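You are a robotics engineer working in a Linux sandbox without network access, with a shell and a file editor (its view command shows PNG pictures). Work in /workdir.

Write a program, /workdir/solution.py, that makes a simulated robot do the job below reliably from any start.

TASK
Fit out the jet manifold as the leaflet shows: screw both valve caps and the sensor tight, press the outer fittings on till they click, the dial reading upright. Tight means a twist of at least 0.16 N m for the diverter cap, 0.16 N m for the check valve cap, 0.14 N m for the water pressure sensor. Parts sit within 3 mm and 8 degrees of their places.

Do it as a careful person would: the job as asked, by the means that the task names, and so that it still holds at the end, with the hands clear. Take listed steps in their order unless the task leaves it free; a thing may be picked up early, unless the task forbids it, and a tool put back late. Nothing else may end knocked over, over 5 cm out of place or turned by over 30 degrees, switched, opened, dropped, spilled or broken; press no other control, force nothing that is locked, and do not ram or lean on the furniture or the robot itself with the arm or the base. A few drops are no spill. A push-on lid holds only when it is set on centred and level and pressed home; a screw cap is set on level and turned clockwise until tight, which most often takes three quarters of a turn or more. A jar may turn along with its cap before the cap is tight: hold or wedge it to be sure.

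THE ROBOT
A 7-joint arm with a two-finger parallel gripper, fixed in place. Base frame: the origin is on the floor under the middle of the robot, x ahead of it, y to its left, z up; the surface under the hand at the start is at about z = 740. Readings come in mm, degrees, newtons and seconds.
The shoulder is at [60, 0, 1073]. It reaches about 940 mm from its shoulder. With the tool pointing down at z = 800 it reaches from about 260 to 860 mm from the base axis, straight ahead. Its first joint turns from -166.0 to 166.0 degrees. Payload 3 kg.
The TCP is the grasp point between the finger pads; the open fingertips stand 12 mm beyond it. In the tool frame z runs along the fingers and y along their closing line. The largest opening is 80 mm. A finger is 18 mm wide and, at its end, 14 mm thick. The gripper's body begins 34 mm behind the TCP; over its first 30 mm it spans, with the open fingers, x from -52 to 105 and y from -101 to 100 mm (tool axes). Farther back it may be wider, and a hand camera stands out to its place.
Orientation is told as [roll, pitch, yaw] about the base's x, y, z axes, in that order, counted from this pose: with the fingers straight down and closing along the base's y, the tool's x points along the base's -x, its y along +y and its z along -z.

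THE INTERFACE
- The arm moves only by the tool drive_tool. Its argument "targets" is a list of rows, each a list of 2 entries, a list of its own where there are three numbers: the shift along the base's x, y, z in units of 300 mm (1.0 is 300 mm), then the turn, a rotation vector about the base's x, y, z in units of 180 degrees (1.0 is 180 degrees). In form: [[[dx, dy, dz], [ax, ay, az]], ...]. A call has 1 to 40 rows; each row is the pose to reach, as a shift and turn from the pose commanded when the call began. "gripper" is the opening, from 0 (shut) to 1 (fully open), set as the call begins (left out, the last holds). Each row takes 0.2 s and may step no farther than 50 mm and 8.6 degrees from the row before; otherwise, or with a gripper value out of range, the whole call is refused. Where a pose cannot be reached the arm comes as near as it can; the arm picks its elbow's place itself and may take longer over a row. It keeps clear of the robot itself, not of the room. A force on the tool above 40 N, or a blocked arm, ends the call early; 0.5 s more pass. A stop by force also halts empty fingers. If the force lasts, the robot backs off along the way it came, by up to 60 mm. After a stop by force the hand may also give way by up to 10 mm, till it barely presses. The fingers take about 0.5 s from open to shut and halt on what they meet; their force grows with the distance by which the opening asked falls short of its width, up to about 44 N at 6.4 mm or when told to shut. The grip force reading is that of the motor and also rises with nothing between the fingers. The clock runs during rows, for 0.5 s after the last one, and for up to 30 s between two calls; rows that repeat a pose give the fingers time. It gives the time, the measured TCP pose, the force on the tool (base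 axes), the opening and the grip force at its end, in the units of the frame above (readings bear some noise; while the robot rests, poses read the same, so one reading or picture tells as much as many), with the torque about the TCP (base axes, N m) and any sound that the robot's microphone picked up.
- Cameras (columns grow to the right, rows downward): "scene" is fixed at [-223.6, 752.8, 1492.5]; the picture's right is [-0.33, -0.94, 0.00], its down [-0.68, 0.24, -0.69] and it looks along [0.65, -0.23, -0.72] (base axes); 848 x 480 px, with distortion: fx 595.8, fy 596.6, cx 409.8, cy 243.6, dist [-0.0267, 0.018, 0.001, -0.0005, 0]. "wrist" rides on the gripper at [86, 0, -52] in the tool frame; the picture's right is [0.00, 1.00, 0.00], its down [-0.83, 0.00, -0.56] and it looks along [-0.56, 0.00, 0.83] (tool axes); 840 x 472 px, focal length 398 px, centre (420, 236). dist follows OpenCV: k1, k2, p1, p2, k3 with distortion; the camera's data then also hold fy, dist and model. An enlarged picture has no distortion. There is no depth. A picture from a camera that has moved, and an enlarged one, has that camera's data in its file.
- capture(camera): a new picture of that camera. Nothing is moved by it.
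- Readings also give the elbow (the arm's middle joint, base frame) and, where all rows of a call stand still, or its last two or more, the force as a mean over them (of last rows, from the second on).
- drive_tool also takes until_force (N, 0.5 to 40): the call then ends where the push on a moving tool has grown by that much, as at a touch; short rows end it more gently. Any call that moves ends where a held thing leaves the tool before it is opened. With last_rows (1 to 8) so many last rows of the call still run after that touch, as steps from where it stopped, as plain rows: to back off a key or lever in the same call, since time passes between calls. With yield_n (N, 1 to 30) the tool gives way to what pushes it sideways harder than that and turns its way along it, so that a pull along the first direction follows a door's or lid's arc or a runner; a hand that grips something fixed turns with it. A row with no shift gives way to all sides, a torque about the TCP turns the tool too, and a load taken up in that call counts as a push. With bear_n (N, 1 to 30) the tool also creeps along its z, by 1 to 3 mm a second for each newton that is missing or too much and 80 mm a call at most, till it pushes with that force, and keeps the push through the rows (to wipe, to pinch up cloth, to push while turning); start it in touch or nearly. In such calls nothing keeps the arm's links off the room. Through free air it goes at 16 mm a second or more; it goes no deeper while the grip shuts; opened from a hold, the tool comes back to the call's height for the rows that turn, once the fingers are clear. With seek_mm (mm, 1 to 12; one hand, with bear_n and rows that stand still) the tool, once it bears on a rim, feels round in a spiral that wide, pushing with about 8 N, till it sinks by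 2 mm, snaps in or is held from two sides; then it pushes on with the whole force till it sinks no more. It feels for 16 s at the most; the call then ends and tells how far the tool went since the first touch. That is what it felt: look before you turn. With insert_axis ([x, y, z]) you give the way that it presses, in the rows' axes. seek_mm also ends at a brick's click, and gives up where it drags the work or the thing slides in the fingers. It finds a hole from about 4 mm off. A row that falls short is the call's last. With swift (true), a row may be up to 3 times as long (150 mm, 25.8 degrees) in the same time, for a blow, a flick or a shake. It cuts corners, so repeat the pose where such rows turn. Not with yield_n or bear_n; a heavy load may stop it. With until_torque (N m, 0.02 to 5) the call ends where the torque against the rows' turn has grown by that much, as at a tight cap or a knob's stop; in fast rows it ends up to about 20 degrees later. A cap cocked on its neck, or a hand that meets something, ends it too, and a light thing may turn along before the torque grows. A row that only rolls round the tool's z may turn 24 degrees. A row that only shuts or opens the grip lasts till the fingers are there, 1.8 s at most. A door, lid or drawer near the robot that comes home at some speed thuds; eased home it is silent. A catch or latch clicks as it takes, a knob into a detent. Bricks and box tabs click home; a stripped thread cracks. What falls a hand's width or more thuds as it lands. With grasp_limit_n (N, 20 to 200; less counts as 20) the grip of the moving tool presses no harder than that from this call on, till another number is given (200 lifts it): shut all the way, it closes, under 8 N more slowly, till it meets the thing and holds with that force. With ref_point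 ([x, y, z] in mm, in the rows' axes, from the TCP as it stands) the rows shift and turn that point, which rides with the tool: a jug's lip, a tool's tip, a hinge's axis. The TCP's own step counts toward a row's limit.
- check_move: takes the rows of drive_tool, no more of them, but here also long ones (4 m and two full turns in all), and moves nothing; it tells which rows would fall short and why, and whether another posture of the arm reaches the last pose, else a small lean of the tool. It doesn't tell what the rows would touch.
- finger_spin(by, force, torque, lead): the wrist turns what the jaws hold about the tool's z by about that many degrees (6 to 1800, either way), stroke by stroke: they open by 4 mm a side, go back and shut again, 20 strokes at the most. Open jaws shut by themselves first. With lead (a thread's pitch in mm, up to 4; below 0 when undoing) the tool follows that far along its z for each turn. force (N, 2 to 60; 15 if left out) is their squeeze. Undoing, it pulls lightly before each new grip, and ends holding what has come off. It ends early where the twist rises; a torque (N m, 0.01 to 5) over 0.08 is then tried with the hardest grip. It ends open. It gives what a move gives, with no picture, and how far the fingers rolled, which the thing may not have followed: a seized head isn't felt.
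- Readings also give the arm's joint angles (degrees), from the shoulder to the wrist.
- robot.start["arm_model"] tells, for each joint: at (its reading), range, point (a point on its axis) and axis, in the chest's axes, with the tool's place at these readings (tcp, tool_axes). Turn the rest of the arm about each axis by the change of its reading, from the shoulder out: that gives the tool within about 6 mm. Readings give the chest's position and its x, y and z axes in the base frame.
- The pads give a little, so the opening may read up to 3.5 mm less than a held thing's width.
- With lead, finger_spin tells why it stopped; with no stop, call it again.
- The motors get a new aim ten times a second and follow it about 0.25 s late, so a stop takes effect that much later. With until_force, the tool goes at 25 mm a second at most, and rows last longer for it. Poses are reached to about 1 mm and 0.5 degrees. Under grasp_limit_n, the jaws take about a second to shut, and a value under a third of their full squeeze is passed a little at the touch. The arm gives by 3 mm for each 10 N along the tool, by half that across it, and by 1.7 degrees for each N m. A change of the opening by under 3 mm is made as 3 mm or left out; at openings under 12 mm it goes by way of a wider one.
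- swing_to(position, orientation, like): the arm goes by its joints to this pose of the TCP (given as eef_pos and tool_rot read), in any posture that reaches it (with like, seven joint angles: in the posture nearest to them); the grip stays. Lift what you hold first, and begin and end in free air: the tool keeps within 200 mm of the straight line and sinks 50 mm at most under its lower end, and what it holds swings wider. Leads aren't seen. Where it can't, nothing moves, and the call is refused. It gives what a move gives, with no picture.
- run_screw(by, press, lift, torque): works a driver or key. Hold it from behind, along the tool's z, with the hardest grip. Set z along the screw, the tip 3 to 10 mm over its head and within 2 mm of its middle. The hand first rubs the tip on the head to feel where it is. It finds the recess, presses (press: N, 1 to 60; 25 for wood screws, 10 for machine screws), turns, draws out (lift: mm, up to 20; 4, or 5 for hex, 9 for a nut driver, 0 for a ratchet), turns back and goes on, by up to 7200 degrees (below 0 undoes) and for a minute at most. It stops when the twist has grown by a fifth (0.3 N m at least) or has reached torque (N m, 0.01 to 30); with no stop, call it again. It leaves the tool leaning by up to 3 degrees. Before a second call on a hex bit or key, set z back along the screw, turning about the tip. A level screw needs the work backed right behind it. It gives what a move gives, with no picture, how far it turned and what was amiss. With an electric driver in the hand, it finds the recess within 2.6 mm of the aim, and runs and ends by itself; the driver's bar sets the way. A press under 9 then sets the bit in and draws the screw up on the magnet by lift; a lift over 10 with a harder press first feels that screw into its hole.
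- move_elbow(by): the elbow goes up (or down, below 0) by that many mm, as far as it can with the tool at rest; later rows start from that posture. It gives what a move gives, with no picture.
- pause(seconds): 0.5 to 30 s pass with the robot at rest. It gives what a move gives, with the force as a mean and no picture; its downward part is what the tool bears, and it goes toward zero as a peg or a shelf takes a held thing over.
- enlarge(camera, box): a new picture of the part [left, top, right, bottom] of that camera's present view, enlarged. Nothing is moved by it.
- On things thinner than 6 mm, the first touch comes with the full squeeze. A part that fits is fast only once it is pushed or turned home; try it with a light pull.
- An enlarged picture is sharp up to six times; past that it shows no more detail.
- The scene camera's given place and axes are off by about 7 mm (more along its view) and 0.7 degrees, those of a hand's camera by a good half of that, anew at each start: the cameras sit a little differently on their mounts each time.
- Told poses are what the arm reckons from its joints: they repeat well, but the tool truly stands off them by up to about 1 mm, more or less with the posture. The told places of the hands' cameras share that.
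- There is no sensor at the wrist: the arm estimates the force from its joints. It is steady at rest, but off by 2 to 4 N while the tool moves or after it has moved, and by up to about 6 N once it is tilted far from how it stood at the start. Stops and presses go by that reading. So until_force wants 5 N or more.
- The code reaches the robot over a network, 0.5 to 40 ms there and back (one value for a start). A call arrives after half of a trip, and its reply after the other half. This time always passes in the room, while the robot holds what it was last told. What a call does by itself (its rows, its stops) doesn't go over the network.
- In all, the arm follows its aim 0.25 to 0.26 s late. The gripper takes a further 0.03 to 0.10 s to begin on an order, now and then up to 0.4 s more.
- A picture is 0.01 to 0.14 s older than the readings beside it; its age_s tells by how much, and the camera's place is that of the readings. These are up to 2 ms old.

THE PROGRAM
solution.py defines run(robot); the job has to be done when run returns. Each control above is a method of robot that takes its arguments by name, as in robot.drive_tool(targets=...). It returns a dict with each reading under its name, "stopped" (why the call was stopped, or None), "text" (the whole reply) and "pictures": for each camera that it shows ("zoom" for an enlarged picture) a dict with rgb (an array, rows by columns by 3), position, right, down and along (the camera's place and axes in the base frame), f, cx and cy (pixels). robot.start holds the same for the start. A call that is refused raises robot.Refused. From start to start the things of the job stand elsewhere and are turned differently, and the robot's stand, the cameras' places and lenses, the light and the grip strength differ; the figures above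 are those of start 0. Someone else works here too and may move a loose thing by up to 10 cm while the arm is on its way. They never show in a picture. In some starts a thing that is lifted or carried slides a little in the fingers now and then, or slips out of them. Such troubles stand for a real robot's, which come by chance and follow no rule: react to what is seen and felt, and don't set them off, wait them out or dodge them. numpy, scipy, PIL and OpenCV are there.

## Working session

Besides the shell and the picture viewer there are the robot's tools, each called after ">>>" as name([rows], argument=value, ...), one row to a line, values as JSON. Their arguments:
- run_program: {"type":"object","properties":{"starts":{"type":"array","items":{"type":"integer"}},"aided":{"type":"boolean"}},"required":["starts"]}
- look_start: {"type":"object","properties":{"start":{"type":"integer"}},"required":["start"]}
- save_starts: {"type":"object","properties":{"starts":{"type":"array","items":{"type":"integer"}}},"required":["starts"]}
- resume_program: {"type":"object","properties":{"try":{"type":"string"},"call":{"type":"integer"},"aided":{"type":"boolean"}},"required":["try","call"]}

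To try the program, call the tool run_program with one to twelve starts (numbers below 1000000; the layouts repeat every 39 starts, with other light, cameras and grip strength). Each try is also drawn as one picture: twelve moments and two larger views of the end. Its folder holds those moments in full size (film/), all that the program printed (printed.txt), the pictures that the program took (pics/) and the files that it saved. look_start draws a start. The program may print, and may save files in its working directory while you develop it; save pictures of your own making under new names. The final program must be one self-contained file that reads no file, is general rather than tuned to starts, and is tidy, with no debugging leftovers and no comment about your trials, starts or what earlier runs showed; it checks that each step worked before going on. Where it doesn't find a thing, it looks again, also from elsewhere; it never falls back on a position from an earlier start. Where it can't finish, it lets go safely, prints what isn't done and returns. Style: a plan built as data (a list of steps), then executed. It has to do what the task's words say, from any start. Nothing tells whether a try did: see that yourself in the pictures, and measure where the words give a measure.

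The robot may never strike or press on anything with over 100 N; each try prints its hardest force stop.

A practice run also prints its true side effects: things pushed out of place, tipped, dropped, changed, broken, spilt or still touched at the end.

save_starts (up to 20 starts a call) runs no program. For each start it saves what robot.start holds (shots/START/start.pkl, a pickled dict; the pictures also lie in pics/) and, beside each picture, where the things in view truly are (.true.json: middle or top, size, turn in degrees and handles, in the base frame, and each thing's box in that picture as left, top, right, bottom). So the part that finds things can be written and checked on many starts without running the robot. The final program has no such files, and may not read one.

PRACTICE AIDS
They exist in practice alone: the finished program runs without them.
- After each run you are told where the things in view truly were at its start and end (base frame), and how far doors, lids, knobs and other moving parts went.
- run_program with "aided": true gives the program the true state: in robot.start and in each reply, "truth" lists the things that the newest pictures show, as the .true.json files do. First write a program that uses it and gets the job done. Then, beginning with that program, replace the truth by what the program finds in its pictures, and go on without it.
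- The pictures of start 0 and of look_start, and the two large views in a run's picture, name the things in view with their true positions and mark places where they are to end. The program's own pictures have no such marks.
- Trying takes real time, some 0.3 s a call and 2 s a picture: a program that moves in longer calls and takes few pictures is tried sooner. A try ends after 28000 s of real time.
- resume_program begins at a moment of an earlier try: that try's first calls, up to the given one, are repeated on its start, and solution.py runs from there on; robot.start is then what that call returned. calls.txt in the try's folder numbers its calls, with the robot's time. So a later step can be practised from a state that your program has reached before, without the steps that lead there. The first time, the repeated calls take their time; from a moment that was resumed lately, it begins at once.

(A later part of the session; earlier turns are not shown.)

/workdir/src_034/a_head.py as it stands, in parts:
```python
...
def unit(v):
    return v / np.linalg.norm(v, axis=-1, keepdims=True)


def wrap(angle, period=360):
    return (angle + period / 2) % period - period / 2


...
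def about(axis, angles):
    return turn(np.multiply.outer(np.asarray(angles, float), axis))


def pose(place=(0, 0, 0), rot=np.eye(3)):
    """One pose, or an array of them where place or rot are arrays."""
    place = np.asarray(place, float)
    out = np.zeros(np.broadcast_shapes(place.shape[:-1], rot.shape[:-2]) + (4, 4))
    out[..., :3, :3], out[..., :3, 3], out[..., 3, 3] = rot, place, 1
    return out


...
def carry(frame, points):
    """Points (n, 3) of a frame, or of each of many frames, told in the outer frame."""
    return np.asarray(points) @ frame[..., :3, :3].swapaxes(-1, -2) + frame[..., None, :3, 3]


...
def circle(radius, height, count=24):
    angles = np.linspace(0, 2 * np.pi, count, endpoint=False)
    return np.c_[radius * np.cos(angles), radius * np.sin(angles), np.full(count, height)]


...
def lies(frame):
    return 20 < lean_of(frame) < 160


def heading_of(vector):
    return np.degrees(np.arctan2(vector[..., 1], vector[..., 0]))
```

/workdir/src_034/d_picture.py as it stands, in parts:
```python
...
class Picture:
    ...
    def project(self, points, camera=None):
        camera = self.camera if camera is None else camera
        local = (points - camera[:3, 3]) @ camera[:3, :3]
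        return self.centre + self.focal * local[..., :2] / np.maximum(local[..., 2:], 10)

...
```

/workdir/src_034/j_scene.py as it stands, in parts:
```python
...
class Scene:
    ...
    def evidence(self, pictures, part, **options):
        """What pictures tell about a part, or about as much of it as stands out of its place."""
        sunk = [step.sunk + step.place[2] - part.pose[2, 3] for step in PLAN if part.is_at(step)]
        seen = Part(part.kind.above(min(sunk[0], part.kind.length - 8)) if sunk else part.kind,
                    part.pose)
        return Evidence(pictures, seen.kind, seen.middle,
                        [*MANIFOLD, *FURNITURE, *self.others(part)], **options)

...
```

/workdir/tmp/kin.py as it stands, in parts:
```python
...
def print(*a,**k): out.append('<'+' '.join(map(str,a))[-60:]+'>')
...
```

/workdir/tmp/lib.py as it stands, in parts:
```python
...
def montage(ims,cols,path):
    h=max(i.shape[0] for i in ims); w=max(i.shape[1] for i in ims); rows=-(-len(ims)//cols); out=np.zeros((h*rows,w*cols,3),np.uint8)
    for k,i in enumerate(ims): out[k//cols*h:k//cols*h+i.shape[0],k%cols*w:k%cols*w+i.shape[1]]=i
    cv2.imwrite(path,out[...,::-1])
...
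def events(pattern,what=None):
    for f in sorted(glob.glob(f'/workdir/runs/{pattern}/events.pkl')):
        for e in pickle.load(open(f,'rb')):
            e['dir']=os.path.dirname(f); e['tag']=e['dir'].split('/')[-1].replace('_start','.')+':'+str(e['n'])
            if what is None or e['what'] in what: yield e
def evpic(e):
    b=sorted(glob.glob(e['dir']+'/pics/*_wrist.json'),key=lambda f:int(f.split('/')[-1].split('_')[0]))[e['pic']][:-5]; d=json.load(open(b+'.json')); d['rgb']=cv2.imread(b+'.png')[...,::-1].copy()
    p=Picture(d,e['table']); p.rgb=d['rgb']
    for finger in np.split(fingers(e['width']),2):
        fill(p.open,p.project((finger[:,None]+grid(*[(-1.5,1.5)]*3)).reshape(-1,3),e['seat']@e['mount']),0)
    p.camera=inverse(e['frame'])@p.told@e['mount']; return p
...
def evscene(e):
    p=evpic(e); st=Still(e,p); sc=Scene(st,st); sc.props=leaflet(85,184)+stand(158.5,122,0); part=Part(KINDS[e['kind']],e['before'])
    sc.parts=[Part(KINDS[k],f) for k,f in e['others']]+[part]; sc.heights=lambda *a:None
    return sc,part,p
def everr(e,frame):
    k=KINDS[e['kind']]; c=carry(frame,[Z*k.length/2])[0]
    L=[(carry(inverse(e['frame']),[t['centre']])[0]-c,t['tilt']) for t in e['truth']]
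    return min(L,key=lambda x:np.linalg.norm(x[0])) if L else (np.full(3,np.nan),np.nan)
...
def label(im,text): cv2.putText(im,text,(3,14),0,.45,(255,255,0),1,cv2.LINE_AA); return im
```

```bash
cd /workdir && cat tmp/lib.py; echo ------; cat tmp/reg2.py; echo ------; cat src/h_eyes.py; grep -n "CROSS_HOLE" -B8 -A6 src/b_things.py | sed -n 1,45p; ls runs | wc -l; df -h /workdir | tail -1
```

```text
import sys,json,pickle,glob,time,os
for f in sorted(glob.glob('/workdir/src/[a-x]_*.py')): exec(compile(open(f).read(),f,'exec'))
np.set_printoptions(suppress=True,linewidth=200)
KINDS={k.name:k for k in (GATE,GLAND,DIVERTER_CAP,HANDWHEEL,POPPET,SPRING,CHECK_CAP,BARB,STOPPER,GAUGE,SENSOR,DRAIN_CAP)}
def true_pose(t,off=0):
    k=KINDS[t['name']]; L=t['size'][2]
    if t['tilt']<20: R=about(Z,t['yaw'])
    else: R=about(Z,t['yaw']+off+(-180 if k is SENSOR else 90 if k is GAUGE else -90))@about(Y,t['tilt'])@about(Z,90)
    return pose(np.array(t['centre'])-R[:,2]*L/2,R)
def start(i): return pickle.load(open(f'/workdir/shots/{i}/start.pkl','rb'))
def truth(i):
    T={}
    for cam in ('scene','wrist'):
        for t in json.load(open(f'/workdir/shots/{i}/pics/000_{cam}.true.json'))['things']:
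            if 'centre' in t: T[t['name'],tuple(t['centre'])]=t
    return list(T.values())
def montage(ims,cols,path):
    h=max(i.shape[0] for i in ims); w=max(i.shape[1] for i in ims); rows=-(-len(ims)//cols); out=np.zeros((h*rows,w*cols,3),np.uint8)
    for k,i in enumerate(ims): out[k//cols*h:k//cols*h+i.shape[0],k%cols*w:k%cols*w+i.shape[1]]=i
    cv2.imwrite(path,out[...,::-1])
def exactM(i):
    if i%39==15: return next(events('022_start15'))['frame']
    x,y,yaw,ex=pickle.load(open('/workdir/tmp/mpose.pkl','rb'))[i%39]
    if i%39==5: y=36
    R=about(Z,yaw)[:2,:2]; o={-90:(665,36.6),-45:(338.3,673.5),-135:(573.5,-384.9)}[yaw]
    d=(np.array([x,y])-o)@R; d=np.round(d/50)*50
    return pose([*(o+R@d),740],about(Z,yaw))
def overlay(pic,rgb,solids,col=(255,0,255),scale=1):
    for s in solids:
        c=s.corners
        if ((c-pic.camera[:3,3])@pic.camera[:3,2]).min()<15: continue
        q=(pic.project(c)+.5)*scale-.5
        if len(c)==8:
            for a in range(8):
                for b in (1,2,4):
                    if not a&b: cv2.line(rgb,*[tuple(np.int32(np.clip(q[k],-1e5,1e5)*16)) for k in (a,a|b)],col,1,cv2.LINE_AA,4)
        else:
            cv2.polylines(rgb,[cv2.convexHull(np.int32(q*16)),np.int32(q[len(q)//2:]*16)],True,col,1,cv2.LINE_AA,4)
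    return rgb
def survey(i,recal=True):
    d=pickle.load(open(sorted(glob.glob(f'/workdir/runs/*_start{i}/survey.pkl'))[-1],'rb'))
    P=[]; table=Picture(d['start']['pictures']['scene'],None).table
    for s in d['shots']:
        p=Picture(s,table); p.rgb=s['rgb']; P.append(p)
        for finger in np.split(fingers(80),2):
            fill(p.open,p.project((finger[:,None]+grid(*[(-1.5,1.5)]*3)).reshape(-1,3),d['seat']),0)
    if recal: d['frame'],d['mount'],d['e']=calibrate(P,d['second'])
    for p in P: p.camera=inverse(d['frame'])@p.told@d['mount']
    return P,d

class FakeArm:
    def __init__(s,i): s.kinematics=Kinematics(start(i)); s.frame=exactM(i)
def layout(i):
    M=exactM(i); leaf=pickle.load(open('/workdir/tmp/leaf.pkl','rb'))
    parts=[Part(KINDS[t['name']],inverse(M)@true_pose(t,90*(i==38 and 'sensor' in t['name']))) for t in truth(i) if t['name'] in KINDS]
    return parts,[None,*stand(158.5,122,0),*(leaflet(*leaf[i]) if i in leaf else leaflet(85,180,0,425))]
import builtins
builtins.note=lambda *a:None
def events(pattern,what=None):
    for f in sorted(glob.glob(f'/workdir/runs/{pattern}/events.pkl')):
        for e in pickle.load(open(f,'rb')):
            e['dir']=os.path.dirname(f); e['tag']=e['dir'].split('/')[-1].replace('_start','.')+':'+str(e['n'])
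            if what is None or e['what'] in what: yield e
def evpic(e):
    b=sorted(glob.glob(e['dir']+'/pics/*_wrist.json'),key=lambda f:int(f.split('/')[-1].split('_')[0]))[e['pic']][:-5]; d=json.load(open(b+'.json')); d['rgb']=cv2.imread(b+'.png')[...,::-1].copy()
    p=Picture(d,e['table']); p.rgb=d['rgb']
    for finger in np.split(fingers(e['width']),2):
        fill(p.open,p.project((finger[:,None]+grid(*[(-1.5,1.5)]*3)).reshape(-1,3),e['seat']@e['mount']),0)
    p.camera=inverse(e['frame'])@p.told@e['mount']; return p
class Still:
    def __init__(s,e,p): s.tool=e['tool']; s.p=p; s.width=e['width']; s.frame=e['frame']
    def shoot(s): return s.p
    def look(s,*a): return s.p
def evscene(e):
    p=evpic(e); st=Still(e,p); sc=Scene(st,st); sc.props=leaflet(85,184)+stand(158.5,122,0); part=Part(KINDS[e['kind']],e['before'])
    sc.parts=[Part(KINDS[k],f) for k,f in e['others']]+[part]; sc.heights=lambda *a:None
    return sc,part,p
def everr(e,frame):
    k=KINDS[e['kind']]; c=carry(frame,[Z*k.length/2])[0]
    L=[(carry(inverse(e['frame']),[t['centre']])[0]-c,t['tilt']) for t in e['truth']]
    return min(L,key=lambda x:np.linalg.norm(x[0])) if L else (np.full(3,np.nan),np.nan)
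def evcrop(p,part,frames,half=60,scale=3,solids=None):
    c=np.int32(p.project(Part(part.kind,frames[0]).middle if solids is None else carry(frames[0],solids[0].corners).mean(0)))
    im=cv2.resize(p.rgb,None,fx=scale,fy=scale,interpolation=cv2.INTER_CUBIC)
    for f,col in zip(frames,((255,0,255),(0,255,255),(255,255,0))): overlay(p,im,moved(solids or part.kind.solids,f),col,scale)
    im=cv2.copyMakeBorder(im,*[half*scale]*4,cv2.BORDER_CONSTANT); x,y=np.clip(c,0,p.size)*scale
    return im[y:y+2*half*scale,x:x+2*half*scale].copy()
def label(im,text): cv2.putText(im,text,(3,14),0,.45,(255,255,0),1,cv2.LINE_AA); return im
------
# find_all replayed on the first pictures of unaided runs
exec(open('/workdir/tmp/lib.py').read())
class Rep:
    def __init__(s,run,i):
        s.files=sorted(glob.glob(f'/workdir/runs/{run}/pics/*_wrist.json'),key=lambda f:int(f.split('/')[-1].split('_')[0])); s.k=0; s.frame=exactM(i); s.table=np.array([146.,178,164])
        st=start(i); d=st['pictures']['wrist']; rot=Rotation.from_euler('xyz',st['tool_rot'],degrees=True).as_matrix()
        s.seat=inverse(pose(st['eef_pos'],rot@DOWN))@pose(d['position'],np.c_[d['right'],d['down'],d['along']]); s.mount=pose(); s.arm=s; s.width=80
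    place=Eyes.place
    def rest(s): pass
    def capture(s,c,table):
        s.k+=1; f=s.files[s.k]; d=json.load(open(f)); d['rgb']=cv2.imread(f[:-4]+'png')[...,::-1].copy(); return Picture(d,table)
    def look(s,*a): return Eyes.shoot(s)
real=sight_stand
for pat in sys.argv[1:]:
    for run in sorted(map(os.path.basename,glob.glob('/workdir/runs/'+pat))):
        i=int(run.split('start')[1])%39; r=Rep(run,i); sc=Scene(r,r); sc.spot_manifold=lambda:r.frame; out=[]; t=time.time()
        def sight_stand(p):
            t=time.time(); o=real(p); out.append(f'stand {o[0].round()} {o[1]:.2f} {time.time()-t:.1f}s'); return o
        sc.find_all(); T=truth(i); worst=0
        for p in sc.parts:
            c=carry(p.pose,[Z*p.kind.length/2])[0]; L=[(np.linalg.norm(carry(inverse(r.frame),[x['centre']])[0]-c),x['tilt']) for x in T if x['name']==p.kind.name]
            if L and (min(L)[0]>3 or abs(min(L)[1]-lean_of(p.pose))>10): out.append(f'{p.kind.name} off {min(L)[0]:.0f} tilt {min(L)[1]}/{lean_of(p.pose):.0f}')
        print(run[9:],f'L{i}',len(sc.parts),r.k,*out,flush=True)
------
# ---------------------------------------------------------------- looking

# The views of a survey: the point looked at, the heading and dip of the gaze, the distance.
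SURVEY = (((88, 0, 40), 90, 70, 380), ((20, 40, 30), 25, 62, 330), ((-20, -180, 0), 90, 80, 350),
          ((260, -180, 0), 90, 80, 350), ((170, 40, 30), 155, 62, 330),
          ((260, 110, 0), 90, 72, 330), ((-30, 110, 0), 90, 72, 330))
CLOSE_VIEWS = (((70, 0, 72), 0, 56, 190), ((105, 0, 72), 90, 56, 190),
               ((140, 0, 72), 180, 56, 190), ((105, 0, 72), 270, 56, 190))
WIDER_VIEWS = (((120, -280, 0), 90, 85, 380), ((-90, -250, 0), 130, 75, 330),
               ((380, -250, 0), 50, 75, 330), ((370, 40, 0), 60, 75, 330),
               ((-110, 0, 0), 120, 80, 300), ((30, 60, 0), 270, 80, 280),
               ((190, 60, 0), 270, 80, 280), ((90, -60, 10), 90, 60, 250))


class Eyes:
    """Takes pictures with the hand's camera and tells their places in the manifold's frame."""

    def __init__(self, arm, planner):
        self.arm, self.planner = arm, planner
        pictures = arm.robot.start["pictures"]
        self.scene = Picture(pictures["scene"], np.array([146., 178, 164]))
        first = Picture(pictures["wrist"], self.scene.table)
        self.table, self.seat = first.table, inverse(arm.measured) @ first.told
        self.mount = pose()

    def place(self, picture):
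        picture.camera = inverse(self.arm.frame) @ picture.told @ self.mount
        return picture

    def capture(self, camera, table):
        return Picture(self.arm.robot.capture(camera=camera)["pictures"][camera], table)

    def overview(self):
        return self.capture("scene", self.scene.table)

    def shoot(self):
        self.arm.rest()
        picture = self.capture("wrist", self.table)
        self.table = picture.table
        for finger in np.split(fingers(self.arm.width), 2):
            padded = (finger[:, None] + grid(*[(-1.5, 1.5)] * 3)).reshape(-1, 3)
            fill(picture.open, picture.project(padded, self.seat @ self.mount), 0)
        return self.place(picture)

    def view(self, point, heading, dip, distance):
        """The tool's pose from which its camera gazes at a point."""
        rot = about(Z, heading) @ about(Y, dip - 56) @ DOWN
        return pose(point - rot @ (self.seat[:3, 2] * distance + self.seat[:3, 3]), rot)

    def look(self, point, heading, dip, distance, heights):
        """A picture from the view that is nearest to the one asked and that the arm can reach."""
        changes = grid(range(-120, 121, 15), (0, -8, -16, 10, 22), (0, 40, -40))
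        tools = np.stack([self.view(np.array(point, float), *change + (heading, dip, distance))
                          for change in changes])
        joints, cost = self.planner.postures(tools, heights)
        cost += (np.linalg.norm(changes / (25, 8, 40), axis=1) + 3 * heights.risk(tools, 80)
                 + self.planner.qualms(tools))
        if not np.isfinite(cost.min()):
            raise Mishap("no view can be reached")
        self.arm.travel(tools[cost.argmin()], joints[cost.argmin()], heights)
        return self.shoot()
21-
22-
23-def post(x, y, *drums):
24-    return moved(drums, pose([x, y, 0]))
25-
26-
27-# What shows how a part is turned: points on it and off it, and the channel where they differ.
28-Mark = namedtuple("Mark", "on off channel")
29:CROSS_HOLE = Mark(*(np.c_[x, np.sqrt(20.5 ** 2 - x ** 2), z + 20]
30-                    for x, z, _ in (circle(10.8, 0).T, circle(13.2, 0).T)), 2)
31-NOTCH = Mark(grid((17.5, 18.3), (-1.5, 0, 1.5), [22]), grid((12, 13), (-1.5, 0, 1.5), [22]), 1)
32-NEEDLE = Mark(np.linspace((-3.5, -3.5, 40), (-10, -10, 40), 10), circle(18, 40, 10), 0)
33-FLAT = [grid([11.7], np.linspace(-5.5, 5.5, 9), [z]) for z in (13, 21.3)]   # a hexagon's two edges
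34-
35-
--
83-        ends = [(*s.corners[[0, -24]], s.colour) for s in self.solids]
84-        return replace(self, solids=[drum(max(start, height), end, low, colour, high)
85-                                     for (low, _, start), (high, _, end), colour in ends
86-                                     if end > height + 1])
87-
88-
89-GATE = Kind("diverter gate", (
90-    drum(0, 40, 20.5, "grey"), drum(40, 65, 5, "grey"), drum(65, 77, 4, "grey")),
91:    ((60.5, 5), (30, 20.5)), (0, 90), 2, CROSS_HOLE)
92-GLAND = Kind("stem gland", (
93-    drum(0, 3, 20, "yellow"), drum(3, 6, 20.3, None), drum(6, 9, 20, "yellow"),
94-    drum(9, 22, 9, "yellow")), ((17.5, 9), (5, 20.3)), (0, 131, 180))
95-DIVERTER_CAP = Kind("diverter cap", (drum(0, 16, 30, "black"),), ((10, 30),), (0,))
96-HANDWHEEL = Kind("valve handwheel", (
97-    drum(0, 12.5, 10, "sky"), drum(12.5, 22, 18, "sky"), drum(22, 24, 18, "sky", 16)),
171
/dev/vda        252G   12G   70G  14% /
```

```bash
cd /workdir && sed -n 1,208p src/i_find.py; sed -n 268,331p src/i_find.py
```

```text
# ---------------------------------------------------------------- finding the parts

# What else a known surface may pass for, in its shade or its gloss.
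PASSES_FOR = {"white": ("cream",), "brass": ("black",)}


def hides(solid, place, camera):
    """Whether a solid would stand before a thing at that place, where the two overlap."""
    nearest = (np.clip(place, solid.corners.min(0), solid.corners.max(0)) * .9
               + solid.corners.mean(0) * .1)
    return (camera - nearest) @ (nearest - place) > 0


def contour(kind, eye):
    """Points on the edges of a part that show from eye, and points a little farther along them."""
    pairs = []
    for (low, _, start), (high, _, end) in (s.corners[[0, -24]] for s in kind.solids if s.colour):
        for ring in (circle(low, start, int(2.5 * low)), circle(high, end, int(2.5 * high))):
            pairs.append((ring, ring + np.cross(Z, ring) / 50))
        line = np.linspace([low, 0, start], [high, 0, end], int(end - start) // 2 + 2)
        aside = np.degrees(np.arccos(min(low / np.hypot(*eye[:2]), 1)))
        for rot in about(Z, heading_of(eye) + np.array([-aside, aside])):
            pairs.append((line[1:-1] @ rot.T, line[2:] @ rot.T))
    points, nexts = map(np.vstack, zip(*pairs))
    rays = points[:, None] + unit(eye - points)[:, None] * np.arange(1.5, 60, 1.5)[:, None]
    shows = (np.hypot(rays[..., 0], rays[..., 1]) > kind.radius(rays[..., 2]) - .1).all(1)
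    return points[shows], nexts[shows]


class Patch:
    """The piece of a picture round a place, with what is known to stand there."""

    def __init__(self, picture, place, reach, known):
        self.picture, self.gains = picture, {}
        depth = (place - picture.camera[:3, 3]) @ picture.camera[:3, 2]
        self.scale = picture.focal / max(depth, 50)
        span = picture.project(place + grid(*[(-reach, reach)] * 3) * .8)
        self.corner, end = np.int32(np.clip([span.min(0), span.max(0)], 0, picture.size))
        box = np.s_[self.corner[1]:end[1], self.corner[0]:end[0]]
        self.shades = picture.shades[box]
        self.seen, self.explained = (np.zeros(self.shades.shape[:2], np.float32) for _ in range(2))
        if not self.seen.size:
            return
        colours, labels = [None, *COLOURS], np.zeros(self.seen.shape, np.uint8)
        known = sorted(known, key=lambda solid: -picture.distance(solid.corners.mean(0)))
        for solid in (TABLE, PLATE, LABEL, *known):
            fill(labels, picture.outline(solid.corners) - self.corner, colours.index(solid.colour))
        self.bare = picture.open[box].copy()
        for solid in known:
            if hides(solid, place, picture.camera[:3, 3]):
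                fill(self.bare, picture.outline(solid.corners) - self.corner, 0)
        self.seen[(labels > 0) & (self.bare > 0)] = 1
        for label in np.unique(labels[labels > 0]):
            where = cv2.dilate(np.uint8(labels == label), np.ones((3, 3))) > 0
            for colour in (colours[label], *PASSES_FOR.get(colours[label], ())):
                self.explained[where] = np.maximum(self.explained[where],
                                                   likeness(self.shades[where], colour))

    def sees(self, points):
        pixels = np.float32(self.picture.project(points.reshape(1, -1, 3)) - self.corner)
        return cv2.remap(self.bare, pixels, None, cv2.INTER_NEAREST).reshape(points.shape[:-1]) > 0

    def sight(self, place):
        """How much of the close surroundings of a place is seen."""
        return self.seen.size and self.sees(place + grid(*[(-10, 0, 10)] * 3)).mean()

    def gain(self, colour):
        """How much better each pixel goes with a colour than with what is known to be there."""
        if colour not in self.gains:
            rival = .35 if colour == "wire" else np.maximum(self.explained, .35)
            gain = self.seen * (likeness(self.shades, colour) - rival if colour else 0)
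            self.gains[colour] = gain.clip(0) if colour == "chrome" else gain
        return self.gains[colour]

    def outline(self, kind, frame):
        """For each pixel, which of a part's solids shows there, counted from 1."""
        labels = np.zeros(self.seen.shape, np.uint8)
        level = (self.picture.camera - frame)[:3, 3] @ frame[:3, 2]
        for k in np.argsort(-abs(kind.levels - level)):
            pixels = self.picture.project(carry(frame, kind.solids[k].corners))
            fill(labels, pixels - self.corner, int(k) + 1)
        return labels

    def weigh(self, kind, frame):
        """The gain over a part's outline, and how much of that outline is seen; in mm²."""
        labels = self.outline(kind, frame)
        gain = sum(self.gain(s.colour)[labels == k].sum() for k, s in enumerate(kind.solids, 1))
        return np.array([gain, self.seen[labels > 0].sum()]) / self.scale ** 2

    def edges(self, kind, frame, reach):
        """For points on a part's edges: how far off (mm) an edge is seen within about reach, how
        plainly, and how that would change as the part shifts, or turns about its middle."""
        eye = carry(inverse(frame), self.picture.camera[None, :3, 3])[0]
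        points, nexts = (carry(frame, some) for some in contour(kind, eye))
        pixels = self.picture.project(points)
        across = unit(self.picture.project(nexts) - pixels)[:, ::-1] * (1, -1)
        steps = np.arange(-2 * reach * self.scale - 2, 2 * reach * self.scale + 2.1, .5)
        shades = self.picture.sample(pixels[:, None] + across[:, None] * steps[:, None])[..., :3]
        change = np.linalg.norm((shades[:, 4:] - shades[:, :-4]) / CONTRAST, axis=2)
        peak = change >= np.maximum(np.roll(change, 1, 1), np.roll(change, -1, 1))
        offs = steps[2:-2] / self.scale
        plain = peak * change / (change + .7) * np.exp(-np.square(offs / reach) / 2)
        pull = np.stack([((self.picture.project(points + way) - pixels) * across).sum(1)
                         for way in np.eye(3)], 1) / self.scale
        arms = np.radians(points - carry(frame, [kind.heart]))
        edges = np.c_[offs[plain.argmax(1)], plain.max(1), pull, np.cross(arms, pull)]
        return edges[self.sees(points)]


class Evidence:
    """What the pictures that show a place best tell about a part near it."""

    def __init__(self, pictures, kind, place, known, slack=14, count=5):
        near = [p for p in pictures if p.shows(p.project(place + grid(*[(-9, 9)] * 3))).any()]
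        patches = [Patch(p, place, kind.reach + slack, known) for p in near]
        patches.sort(key=lambda patch: -patch.sight(place) * patch.scale)
        self.kind, self.patches = kind, [p for p in patches[:count] if p.sight(place) > .1]
        self.stands = [solid for solid in known if solid.colour == "wood"]

    def weigh(self, frame):
        return sum((patch.weigh(self.kind, frame) for patch in self.patches), np.zeros(2))

    def score(self, frame):
        """The area that a part at this pose explains, by the picture."""
        return self.weigh(frame)[0] / max(len(self.patches), 1)

    def fit(self, frame):
        """The gain by the area: 0.65 where all goes with the part, below 0 where little does."""
        gain, area = self.weigh(frame)
        return gain / (area + 50)

    def shifted(self, frame, motion):
        """A pose after a motion: a shift, and a turn about the part's middle."""
        middle = pose(carry(frame, [self.kind.heart])[0])
        return middle @ pose(motion[:3], turn(motion[3:])) @ inverse(middle) @ frame

    def adjust(self, frame, motions, rounds=4):
        """The pose near a given one that fits the colours seen."""
        amounts, _ = descend(lambda amounts: -self.score(self.shifted(frame, amounts @ motions)),
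                             np.zeros(len(motions)), np.ones(len(motions)), rounds)
        return self.shifted(frame, amounts @ motions)

    def slide(self, frame, by=4, rounds=4):
        """The best pose near a given one, as the part slides on what it rests on."""
        motions = np.diag([by, by, 0, 0, 0, 3. * by])[[0, 1, 5] if lies(frame) else [0, 1]]
        return self.adjust(frame, motions, rounds)

    def trace(self, frame, motions):
        """The pose near a given one that fits the edges seen, and how plainly they are seen.
        Each of the motions is as much as is to be expected of its sort."""
        amounts, now, plain = np.zeros(len(motions)), frame, np.zeros(1)
        for reach in (3, 2, 1.4, 1, .7, .7) if self.patches else ():
            edges = np.vstack([patch.edges(self.kind, now, reach) for patch in self.patches])
            offs, plain, slope = edges[:, 0], edges[:, 1], edges[:, 2:] @ motions.T
            offs = offs + slope @ amounts
            for _ in range(4):
                weights = plain ** 2 / (1 + np.square((offs - slope @ amounts) / reach * 2)) ** 2
                amounts = np.linalg.solve(slope.T * weights @ slope + np.eye(len(motions)),
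                                          slope.T * weights @ offs)
            now = self.shifted(frame, amounts @ motions)
        return now, plain.sum() / (len(plain) + 5)

    def rest(self, place, lean):
        """The pose near a place that fits best, for a part that rests at a given lean."""
        for by, shifts in ((5, (-9, 0, 9)), (2, (0,))):
            ways = grid(range(0, 360, 20), shifts) if lean % 180 else [(0, 0)]
            frames = [resting(self.kind, *(place + about(Z, way) @ X * shift)[:2], way, lean,
                              self.stands) for way, shift in ways]
            frame = self.slide(max(frames, key=self.score), by, 2)
            place = Part(self.kind, frame).middle
        return frame

    def settle(self, place):
        """The best resting pose near a place; unusual rests are tried where the usual fits ill."""
        best = []
        for lean in self.kind.rests:
            frame = self.rest(place, lean)
            best.append((self.score(frame) * (.93 if best else 1), frame))
            if self.fit(frame) > .45:
                break
        return max(best, key=lambda pair: pair[0])[1]

    def merit(self, found):
        frame, plain = found
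        return plain + self.fit(frame) / 2

    def sharpen(self, frame, trust=0):
        """A resting pose made exact by the edges, a lying part being tried either way round."""
        if not lies(frame):
            return self.trace(frame, np.diag([3, 3, .2, 0, 0, 0])[:3])
        flipped = rested(self.kind, self.shifted(frame, np.r_[0, 0, 0, Z * 180]), self.stands)
        flipped = self.slide(flipped, 3, 3)
        one, other = (self.trace(guess, np.diag([3, 3, .4, 2, 2, 8])) for guess in (frame, flipped))
        return one if self.merit(one) + trust > self.merit(other) else other

    def square(self, frame):
        """The pose turned round its axis as the edges of the part's hexagon run."""
        spun, profile = frame @ pose(rot=about(Z, range(360))), np.zeros(360)
        for picture in (patch.picture for patch in self.patches):
            grain = picture.grain(.7)
            facing = np.maximum(spun[:, :3, 0] @ unit((picture.camera - frame)[:3, 3]) + .4, 0)
            for edge in FLAT:
                pixels = np.float32(picture.project(carry(spun, edge)))
                x, y = unit(pixels[:, -1] - pixels[:, 0]).T
                seen = cv2.remap(grain, pixels, None, cv2.INTER_LINEAR).mean(1)
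                profile += facing * (seen * np.c_[y * y - x * x, -2 * x * y]).sum(1)
        profile = gaussian_filter1d(profile.reshape(6, -1).sum(0), 4, mode="wrap")
        return spun[int(wrap(profile.argmax(), 60))]
            scores = np.concatenate([match(some) for some in np.array_split(frames, 8)])
            return slides[scores.argmax()], scores.max(), frames[scores.argmax()]

        coarse = grid(np.arange(-10, 10.1, .5), [0], range(-4, 13, 2), range(-18, 19, 2))
        fine = grid((-.25, 0, .25), np.linspace(-.6, .6, 5), (-1, 0, 1), (-1, 0, 1))
        slight = np.linalg.norm(coarse / (1.6, 1, 2.4, 3), np.inf, axis=1) < 1
        near, far = (best(best(slides)[0] + fine) for slides in (coarse[slight], coarse))
        note("slid", near[1], far[1], far[0].round(1))
        return inverse(far[2]) if far[1] > near[1] + .07 else grasp


def likely_places(pictures, kinds, known):
    """For each kind, the places where the pictures together show most of its colours."""
    places = grid(range(-196, 480, 4), range(-412, 240, 4)).reshape(169, -1, 2)
    sums = {kind: np.zeros((2, *places.shape[:2]), np.float32) for kind in kinds}
    for picture in pictures:
        free = picture.open.copy()
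        for solid in known:
            if solid.colour != "wood":          # a part may be on the stand
                fill(free, picture.outline(solid.corners), 0)
        shades, free = picture.shades[::2, ::2], free[::2, ::2]
        floor = np.max([likeness(shades, c) for c in ("table", "navy", "wood")], 0)
        for kind in kinds:
            colours = {s.colour for s in kind.solids} - {"black", "brass", None}
            like = np.max([likeness(shades, c) for c in colours or {"black"}], 0)
            gain = (like - floor * (kind is not SPRING)).clip(-.1) * free
            layers = cv2.GaussianBlur(np.dstack([gain, np.float32(free)]), (0, 0), 2.5)
            height = kind.heart[2] if kind.rests[0] == 0 else 13
            pixels = picture.project(np.dstack([places, np.full(places.shape[:2], height)]))
            sums[kind] += np.moveaxis(cv2.remap(layers, np.float32(pixels / 2), None,
                                                cv2.INTER_LINEAR), 2, 0)
    leads = {}
    for kind, (gain, weight) in sums.items():
        mean = cv2.GaussianBlur(gain / (weight + 1), (0, 0), 1.5)
        peaks = (mean == cv2.dilate(mean, np.ones((9, 9)))) & (mean > .04)
        leads[kind] = places[peaks][np.argsort(-mean[peaks])[:8]]
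    return leads


def find_parts(pictures, wanted, known):
    """Parts of the wanted kinds, the plainest first, each hiding or explaining what it covers."""
    def judged(kind, place, frame=None):
        evidence = Evidence(pictures, kind, place, known)
        part = Part(kind, evidence.settle(place) if frame is None else frame)
        return evidence.score(part.pose), evidence, part

    wanted, known, found = list(wanted), list(known), []
    leads = [judged(kind, np.array([*place, 15]))
             for kind, places in likely_places(pictures, set(wanted), known).items()
             for place in places]
    while leads := [lead for lead in leads if lead[2].kind in wanted and lead[0] > 20]:
        leads.sort(key=lambda lead: lead[0])
        _, evidence, part = leads.pop()
        part.pose, plain = evidence.sharpen(part.pose)
        if plain < .27 or evidence.fit(part.pose) < .1:
            continue
        part.pose = evidence.spin(part.pose)
        found.append(part)
        wanted.remove(part.kind)
        known += part.solids
        leads = [judged(other.kind, other.middle, other.pose)
                 if np.linalg.norm(other.middle - part.middle) < part.kind.reach + other.kind.reach
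                 else (score, view, other) for score, view, other in leads if other.kind in wanted]
    return found
```

```bash
cd /workdir && cat > tmp/gate0.py <<'E'
exec(open('/workdir/tmp/lib.py').read())
ims=[]; n=0
for e in events('0[23]*',('look','reach')):
    if e['kind']!='diverter gate' or not e['truth'] or lies(e['before']) or e['truth'][0]['tilt']>10: continue
    t=e['truth'][0]; err=wrap(t['yaw']-heading_of((e['frame']@e['after'])[:3,0]),180)
    if e['what']=='reach': n+=1; print(e['tag'],f'{err:.1f}',end=' | ')
    if abs(err)>4.4 and len(ims)<12:
        p=evpic(e); c=np.int32(p.project(carry(e['after'],[Z*25])[0])); h=75
        im=cv2.resize(p.rgb,None,fx=2,fy=2,interpolation=cv2.INTER_CUBIC)
        im=cv2.copyMakeBorder(im,*[h*2]*4,cv2.BORDER_CONSTANT); x,y=np.clip(c,0,p.size)*2
        ims.append(label(im[y:y+4*h,x:x+4*h].copy(),f"{e['tag']} {e['what']} {err:.0f}"))
print(n); montage(ims,4,'/workdir/tmp/gate0.png')
E
python3 tmp/gate0.py
```

```text
021.0:104 1.0 | 021.1:66 -3.9 | 021.14:64 0.0 | 021.2:79 2.1 | 021.22:41 -1.0 | 021.28:110 1.0 | 021.3:84 -4.0 | 021.3:124 -1.0 | 021.5:91 2.1 | 022.0:69 1.1 | 022.11:41 0.0 | 022.12:116 1.0 | 022.15:65 -2.0 | 022.16:61 1.0 | 022.17:81 -0.1 | 022.22:41 -1.1 | 022.3:83 -3.0 | 022.4:93 -0.0 | 023.19:80 -6.1 | 023.20:62 2.9 | 023.20:112 -0.1 | 023.21:63 1.0 | 023.24:85 3.0 | 023.24:140 -1.0 | 023.25:190 1.0 | 023.26:61 3.0 | 023.33:83 3.1 | 023.33:138 -1.9 | 023.34:63 -6.9 | 024.10:41 0.1 | 024.13:61 1.0 | 024.15:61 -2.0 | 024.18:59 -2.0 | 024.23:63 -2.0 | 024.6:61 2.0 | 024.7:41 -2.0 | 024.8:41 -0.9 | 024.9:383 -1.0 | 025.27:60 -1.0 | 025.27:211 -4.2 | 025.29:41 2.1 | 025.30:62 -8.9 | 025.31:41 -1.0 | 025.32:59 1.0 | 025.35:61 -1.0 | 025.35:122 -1.9 | 025.36:61 2.0 | 025.37:62 3.1 | 025.38:87 -7.1 | 026.27:60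 -2.0 | 026.35:61 -1.1 | 026.35:121 -1.1 | 026.38:113 -7.0 | 026.42:136 -3.1 | 026.59:62 3.0 | 026.61:41 1.0 | 026.63:83 1.9 | 026.64:106 -0.0 | 027.40:107 1.0 | 027.41:62 1.0 | 027.43:198 -0.9 | 027.43:438 -12.9 | 027.45:61 3.0 | 027.46:61 -2.0 | 027.47:41 0.1 | 027.49:123 -0.0 | 027.50:41 -1.0 | 027.73:65 -8.9 | 033.102:83 2.0 | 033.103:102 -2.0 | 033.76:62 3.0 | 033.81:82 -1.9 | 033.91:61 3.0 | 033.95:93 1.9 | 036.220:103 -2.9 | 036.258:83 3.0 | 036.262:103 5.0 | 036.288:65 -2.0 | 036.291:94 -1.0 | 79
```

View /workdir/tmp/gate0.png

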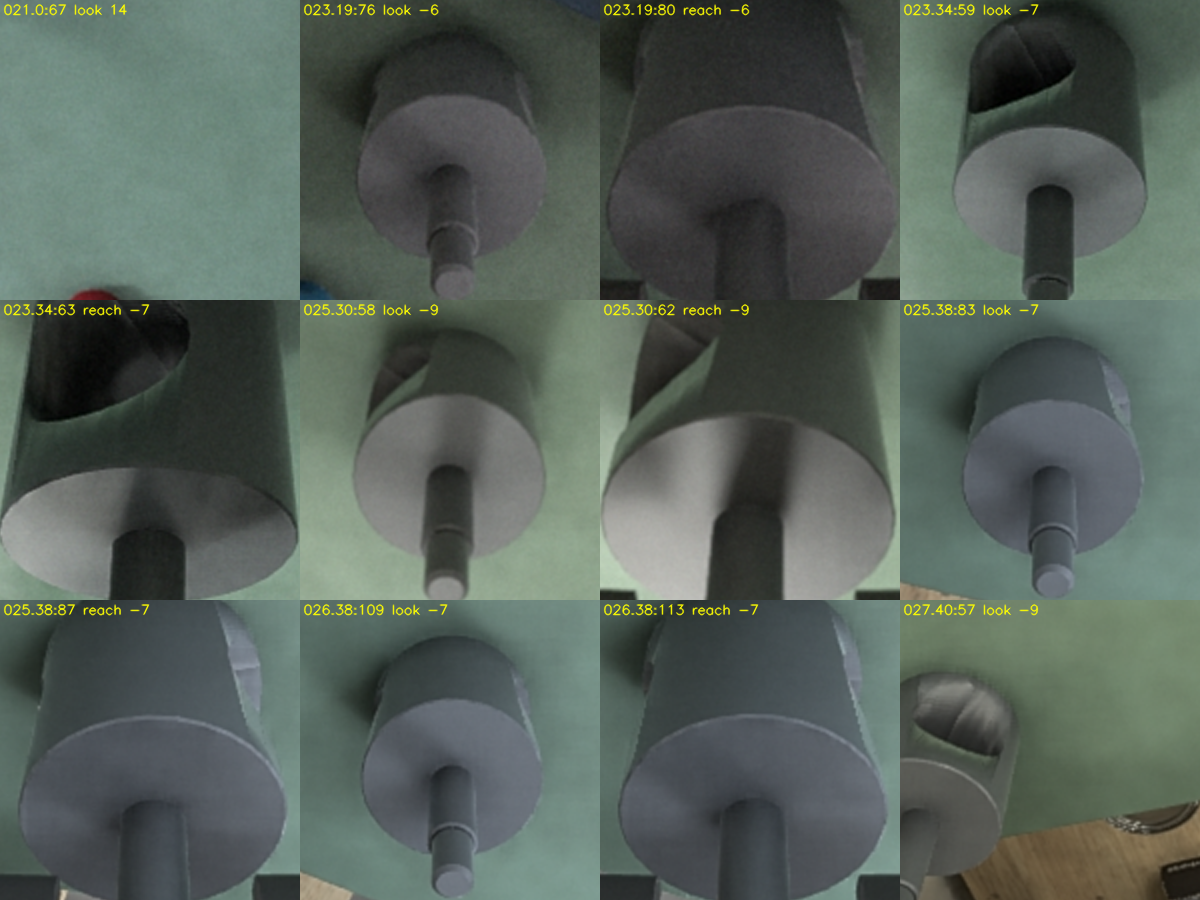

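```bash
cd /workdir; grep -n "def grain" -A16 src/d_picture.py; grep -n "def gap" -A6 src/a_head.py; grep -n "def sample" -A8 src/d_picture.py; grep -n "CONTRAST" src/*.py | head -3; sed -n 36,82p src/b_things.py; grep -n "\.mark\b" src/*.py
cat > tmp/gate1.py <<'E'
exec(open('/workdir/tmp/lib.py').read())
D=[]
for e in events('0[23]*',('look','reach','hover')):
    if e['kind']!='diverter gate' or not e['truth'] or lies(e['after']) or e['truth'][0]['tilt']>10: continue
    if np.linalg.norm(everr(e,e['after'])[0])>4: continue
    t=e['truth'][0]; err=wrap(t['yaw']-heading_of((e['frame']@e['after'])[:3,0]),180)
    sc,part,p=evscene(e); part.pose=e['after']; ev=sc.evidence([p],part)
    if not ev.patches: continue
    for q in ev.patches: q.gains={}
    D.append(dict(tag=e['tag'],what=e['what'],err=err,e=e))
pickle.dump(D,open('/workdir/tmp/gateD.pkl','wb'))
print({w:sum(d['what']==w for d in D) for w in ('look','reach','hover')})
print([ (d['tag'],round(d['err'])) for d in D if d['what']=='hover' and abs(d['err'])>4.5])
ims=[]
for d in [d for d in D if d['what']=='hover'][::7][:12]:
    e=d['e']; p=evpic(e); f=e['after']@pose(rot=about(Z,d['err'])); c=np.int32(p.project(carry(f,[Z*25])[0])); h=100; k=1.5
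    im=cv2.resize(p.rgb,None,fx=k,fy=k,interpolation=cv2.INTER_CUBIC); im=np.uint8((im/255)**.6*255)
    x,z,_=circle(12,0,36).T; rim=np.c_[x,np.sqrt(20.5**2-x**2),z+20]
    for s in (1,-1):
        pts=carry(f,rim*(s,s,1)); n=unit((rim*(s,s,0))@f[:3,:3].T); vis=(unit(p.camera[:3,3]-pts)*n).sum(1)>0
        for q in (p.project(pts[vis])+.5)*k-.5: cv2.circle(im,tuple(np.int32(q*16)),14,(255,0,255),-1,cv2.LINE_AA,4)
    im=cv2.copyMakeBorder(im,*[150]*4,cv2.BORDER_CONSTANT); x,y=np.int32(np.clip(c,0,p.size)*k)
    ims.append(label(im[y:y+300,x:x+300].copy(),f"{d['tag']}"))
montage(ims,4,'/workdir/tmp/gate1.png')
E
python3 tmp/gate1.py
```

```text
114:    def grain(self, blur):
115-        """For each pixel the way that an edge runs there, as a vector at twice its angle."""
116-        scaled = self.shades[..., :3] / CONTRAST / 8
117-        x, y = cv2.Sobel(scaled, -1, 1, 0), cv2.Sobel(scaled, -1, 0, 1)
118-        field = np.dstack([(x * x - y * y).sum(2), 2 * (x * y).sum(2)])
119-        field *= self.open[..., None] / (np.linalg.norm(field, axis=2, keepdims=True) + .05)
120-        return cv2.GaussianBlur(field, (0, 0), blur)
121-
122-
123-def fill(canvas, pixels, value):
124-    if len(pixels):
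125-        hull = cv2.convexHull(np.int32(pixels * 16 + .5))
126-        cv2.fillConvexPoly(canvas, hull, value, cv2.LINE_8, 4)
127-
128-
71:def gap(one, other):
72-    """How far two poses lie apart, a degree counting as a millimetre."""
73-    return max(np.linalg.norm((one - other)[:3, 3]),
74-               np.linalg.norm(turn_of(one[:3, :3] @ other[:3, :3].T)))
75-
76-
77-def grid(*axes):
109:    def sample(self, pixels):
110-        """Shades at pixels (n, m, 2)."""
111-        return cv2.remap(self.shades, np.float32(pixels), None, cv2.INTER_LINEAR,
112-                         borderMode=cv2.BORDER_REPLICATE)
113-
114-    def grain(self, blur):
115-        """For each pixel the way that an edge runs there, as a vector at twice its angle."""
116-        scaled = self.shades[..., :3] / CONTRAST / 8
117-        x, y = cv2.Sobel(scaled, -1, 1, 0), cv2.Sobel(scaled, -1, 0, 1)
src/d_picture.py:5:CONTRAST = np.float32((.025, .025, .25))       # changes of a shade that make an equally plain edge
src/d_picture.py:116:        scaled = self.shades[..., :3] / CONTRAST / 8
src/i_find.py:99:        change = np.linalg.norm((shades[:, 4:] - shades[:, :-4]) / CONTRAST, axis=2)
@dataclass(frozen=True, eq=False)
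class Kind:
    name: str
    solids: tuple
    grips: tuple            # (height, radius) where the pads may hold it, the usual one first
    rests: tuple            # leans at which it rests on a level top, the usual one first
    folds: int = 0          # how often its outline repeats round its axis; 0 where it is round
    mark: Mark = None

    @cached_property
    def corners(self):
        return np.vstack([s.corners for s in self.solids])

    @cached_property
    def skin(self):
        """Points all over its sides."""
        rings = [np.split(s.corners, 2) for s in self.solids]
        return np.vstack([ring for low, high in rings
                          for ring in np.linspace(low, high, int((high - low)[0, 2]) // 2 + 2)])

    @cached_property
    def length(self):
        return self.corners[:, 2].max()

    @cached_property
    def reach(self):
        return np.linalg.norm(self.corners - self.heart, axis=1).max()

    @cached_property
    def levels(self):
        return np.array([s.corners[:, 2].mean() for s in self.solids])

    @cached_property
    def heart(self):
        """The point on its axis that is the middle of its bulk."""
        bulks = [np.prod(np.ptp(s.corners, axis=0)) for s in self.solids]
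        return Z * np.average(self.levels, weights=bulks)

    def radius(self, heights):
        """How thick it is at these heights."""
        radii = np.full(np.shape(heights), -1.)
        for (low, _, start), (high, _, end) in (s.corners[[0, -24]] for s in self.solids):
            radii = np.maximum(radii, np.interp(heights, (start, end), (low, high), -1, -1))
        return radii

    def above(self, height):
        """The same without what is lower than height."""
src/i_find.py:212:        if not self.kind.mark:
src/i_find.py:214:        mark, period = self.kind.mark, 360 // self.kind.folds
src/k_fitter.py:36:        prices = (drops - drops.min()) / 2.5 + np.where(askew, np.inf if step.kind.mark else 12, 0)
src/k_fitter.py:280:        minded = part.kind.mark or part.kind.folds and self.fussy
{'look': 79, 'reach': 79, 'hover': 74}
[('023.24:94', 12), ('023.24:99', 12), ('025.30:69', 6), ('025.38:94', -7), ('027.43:424', -13), ('027.43:445', -11), ('027.73:72', -9)]
```

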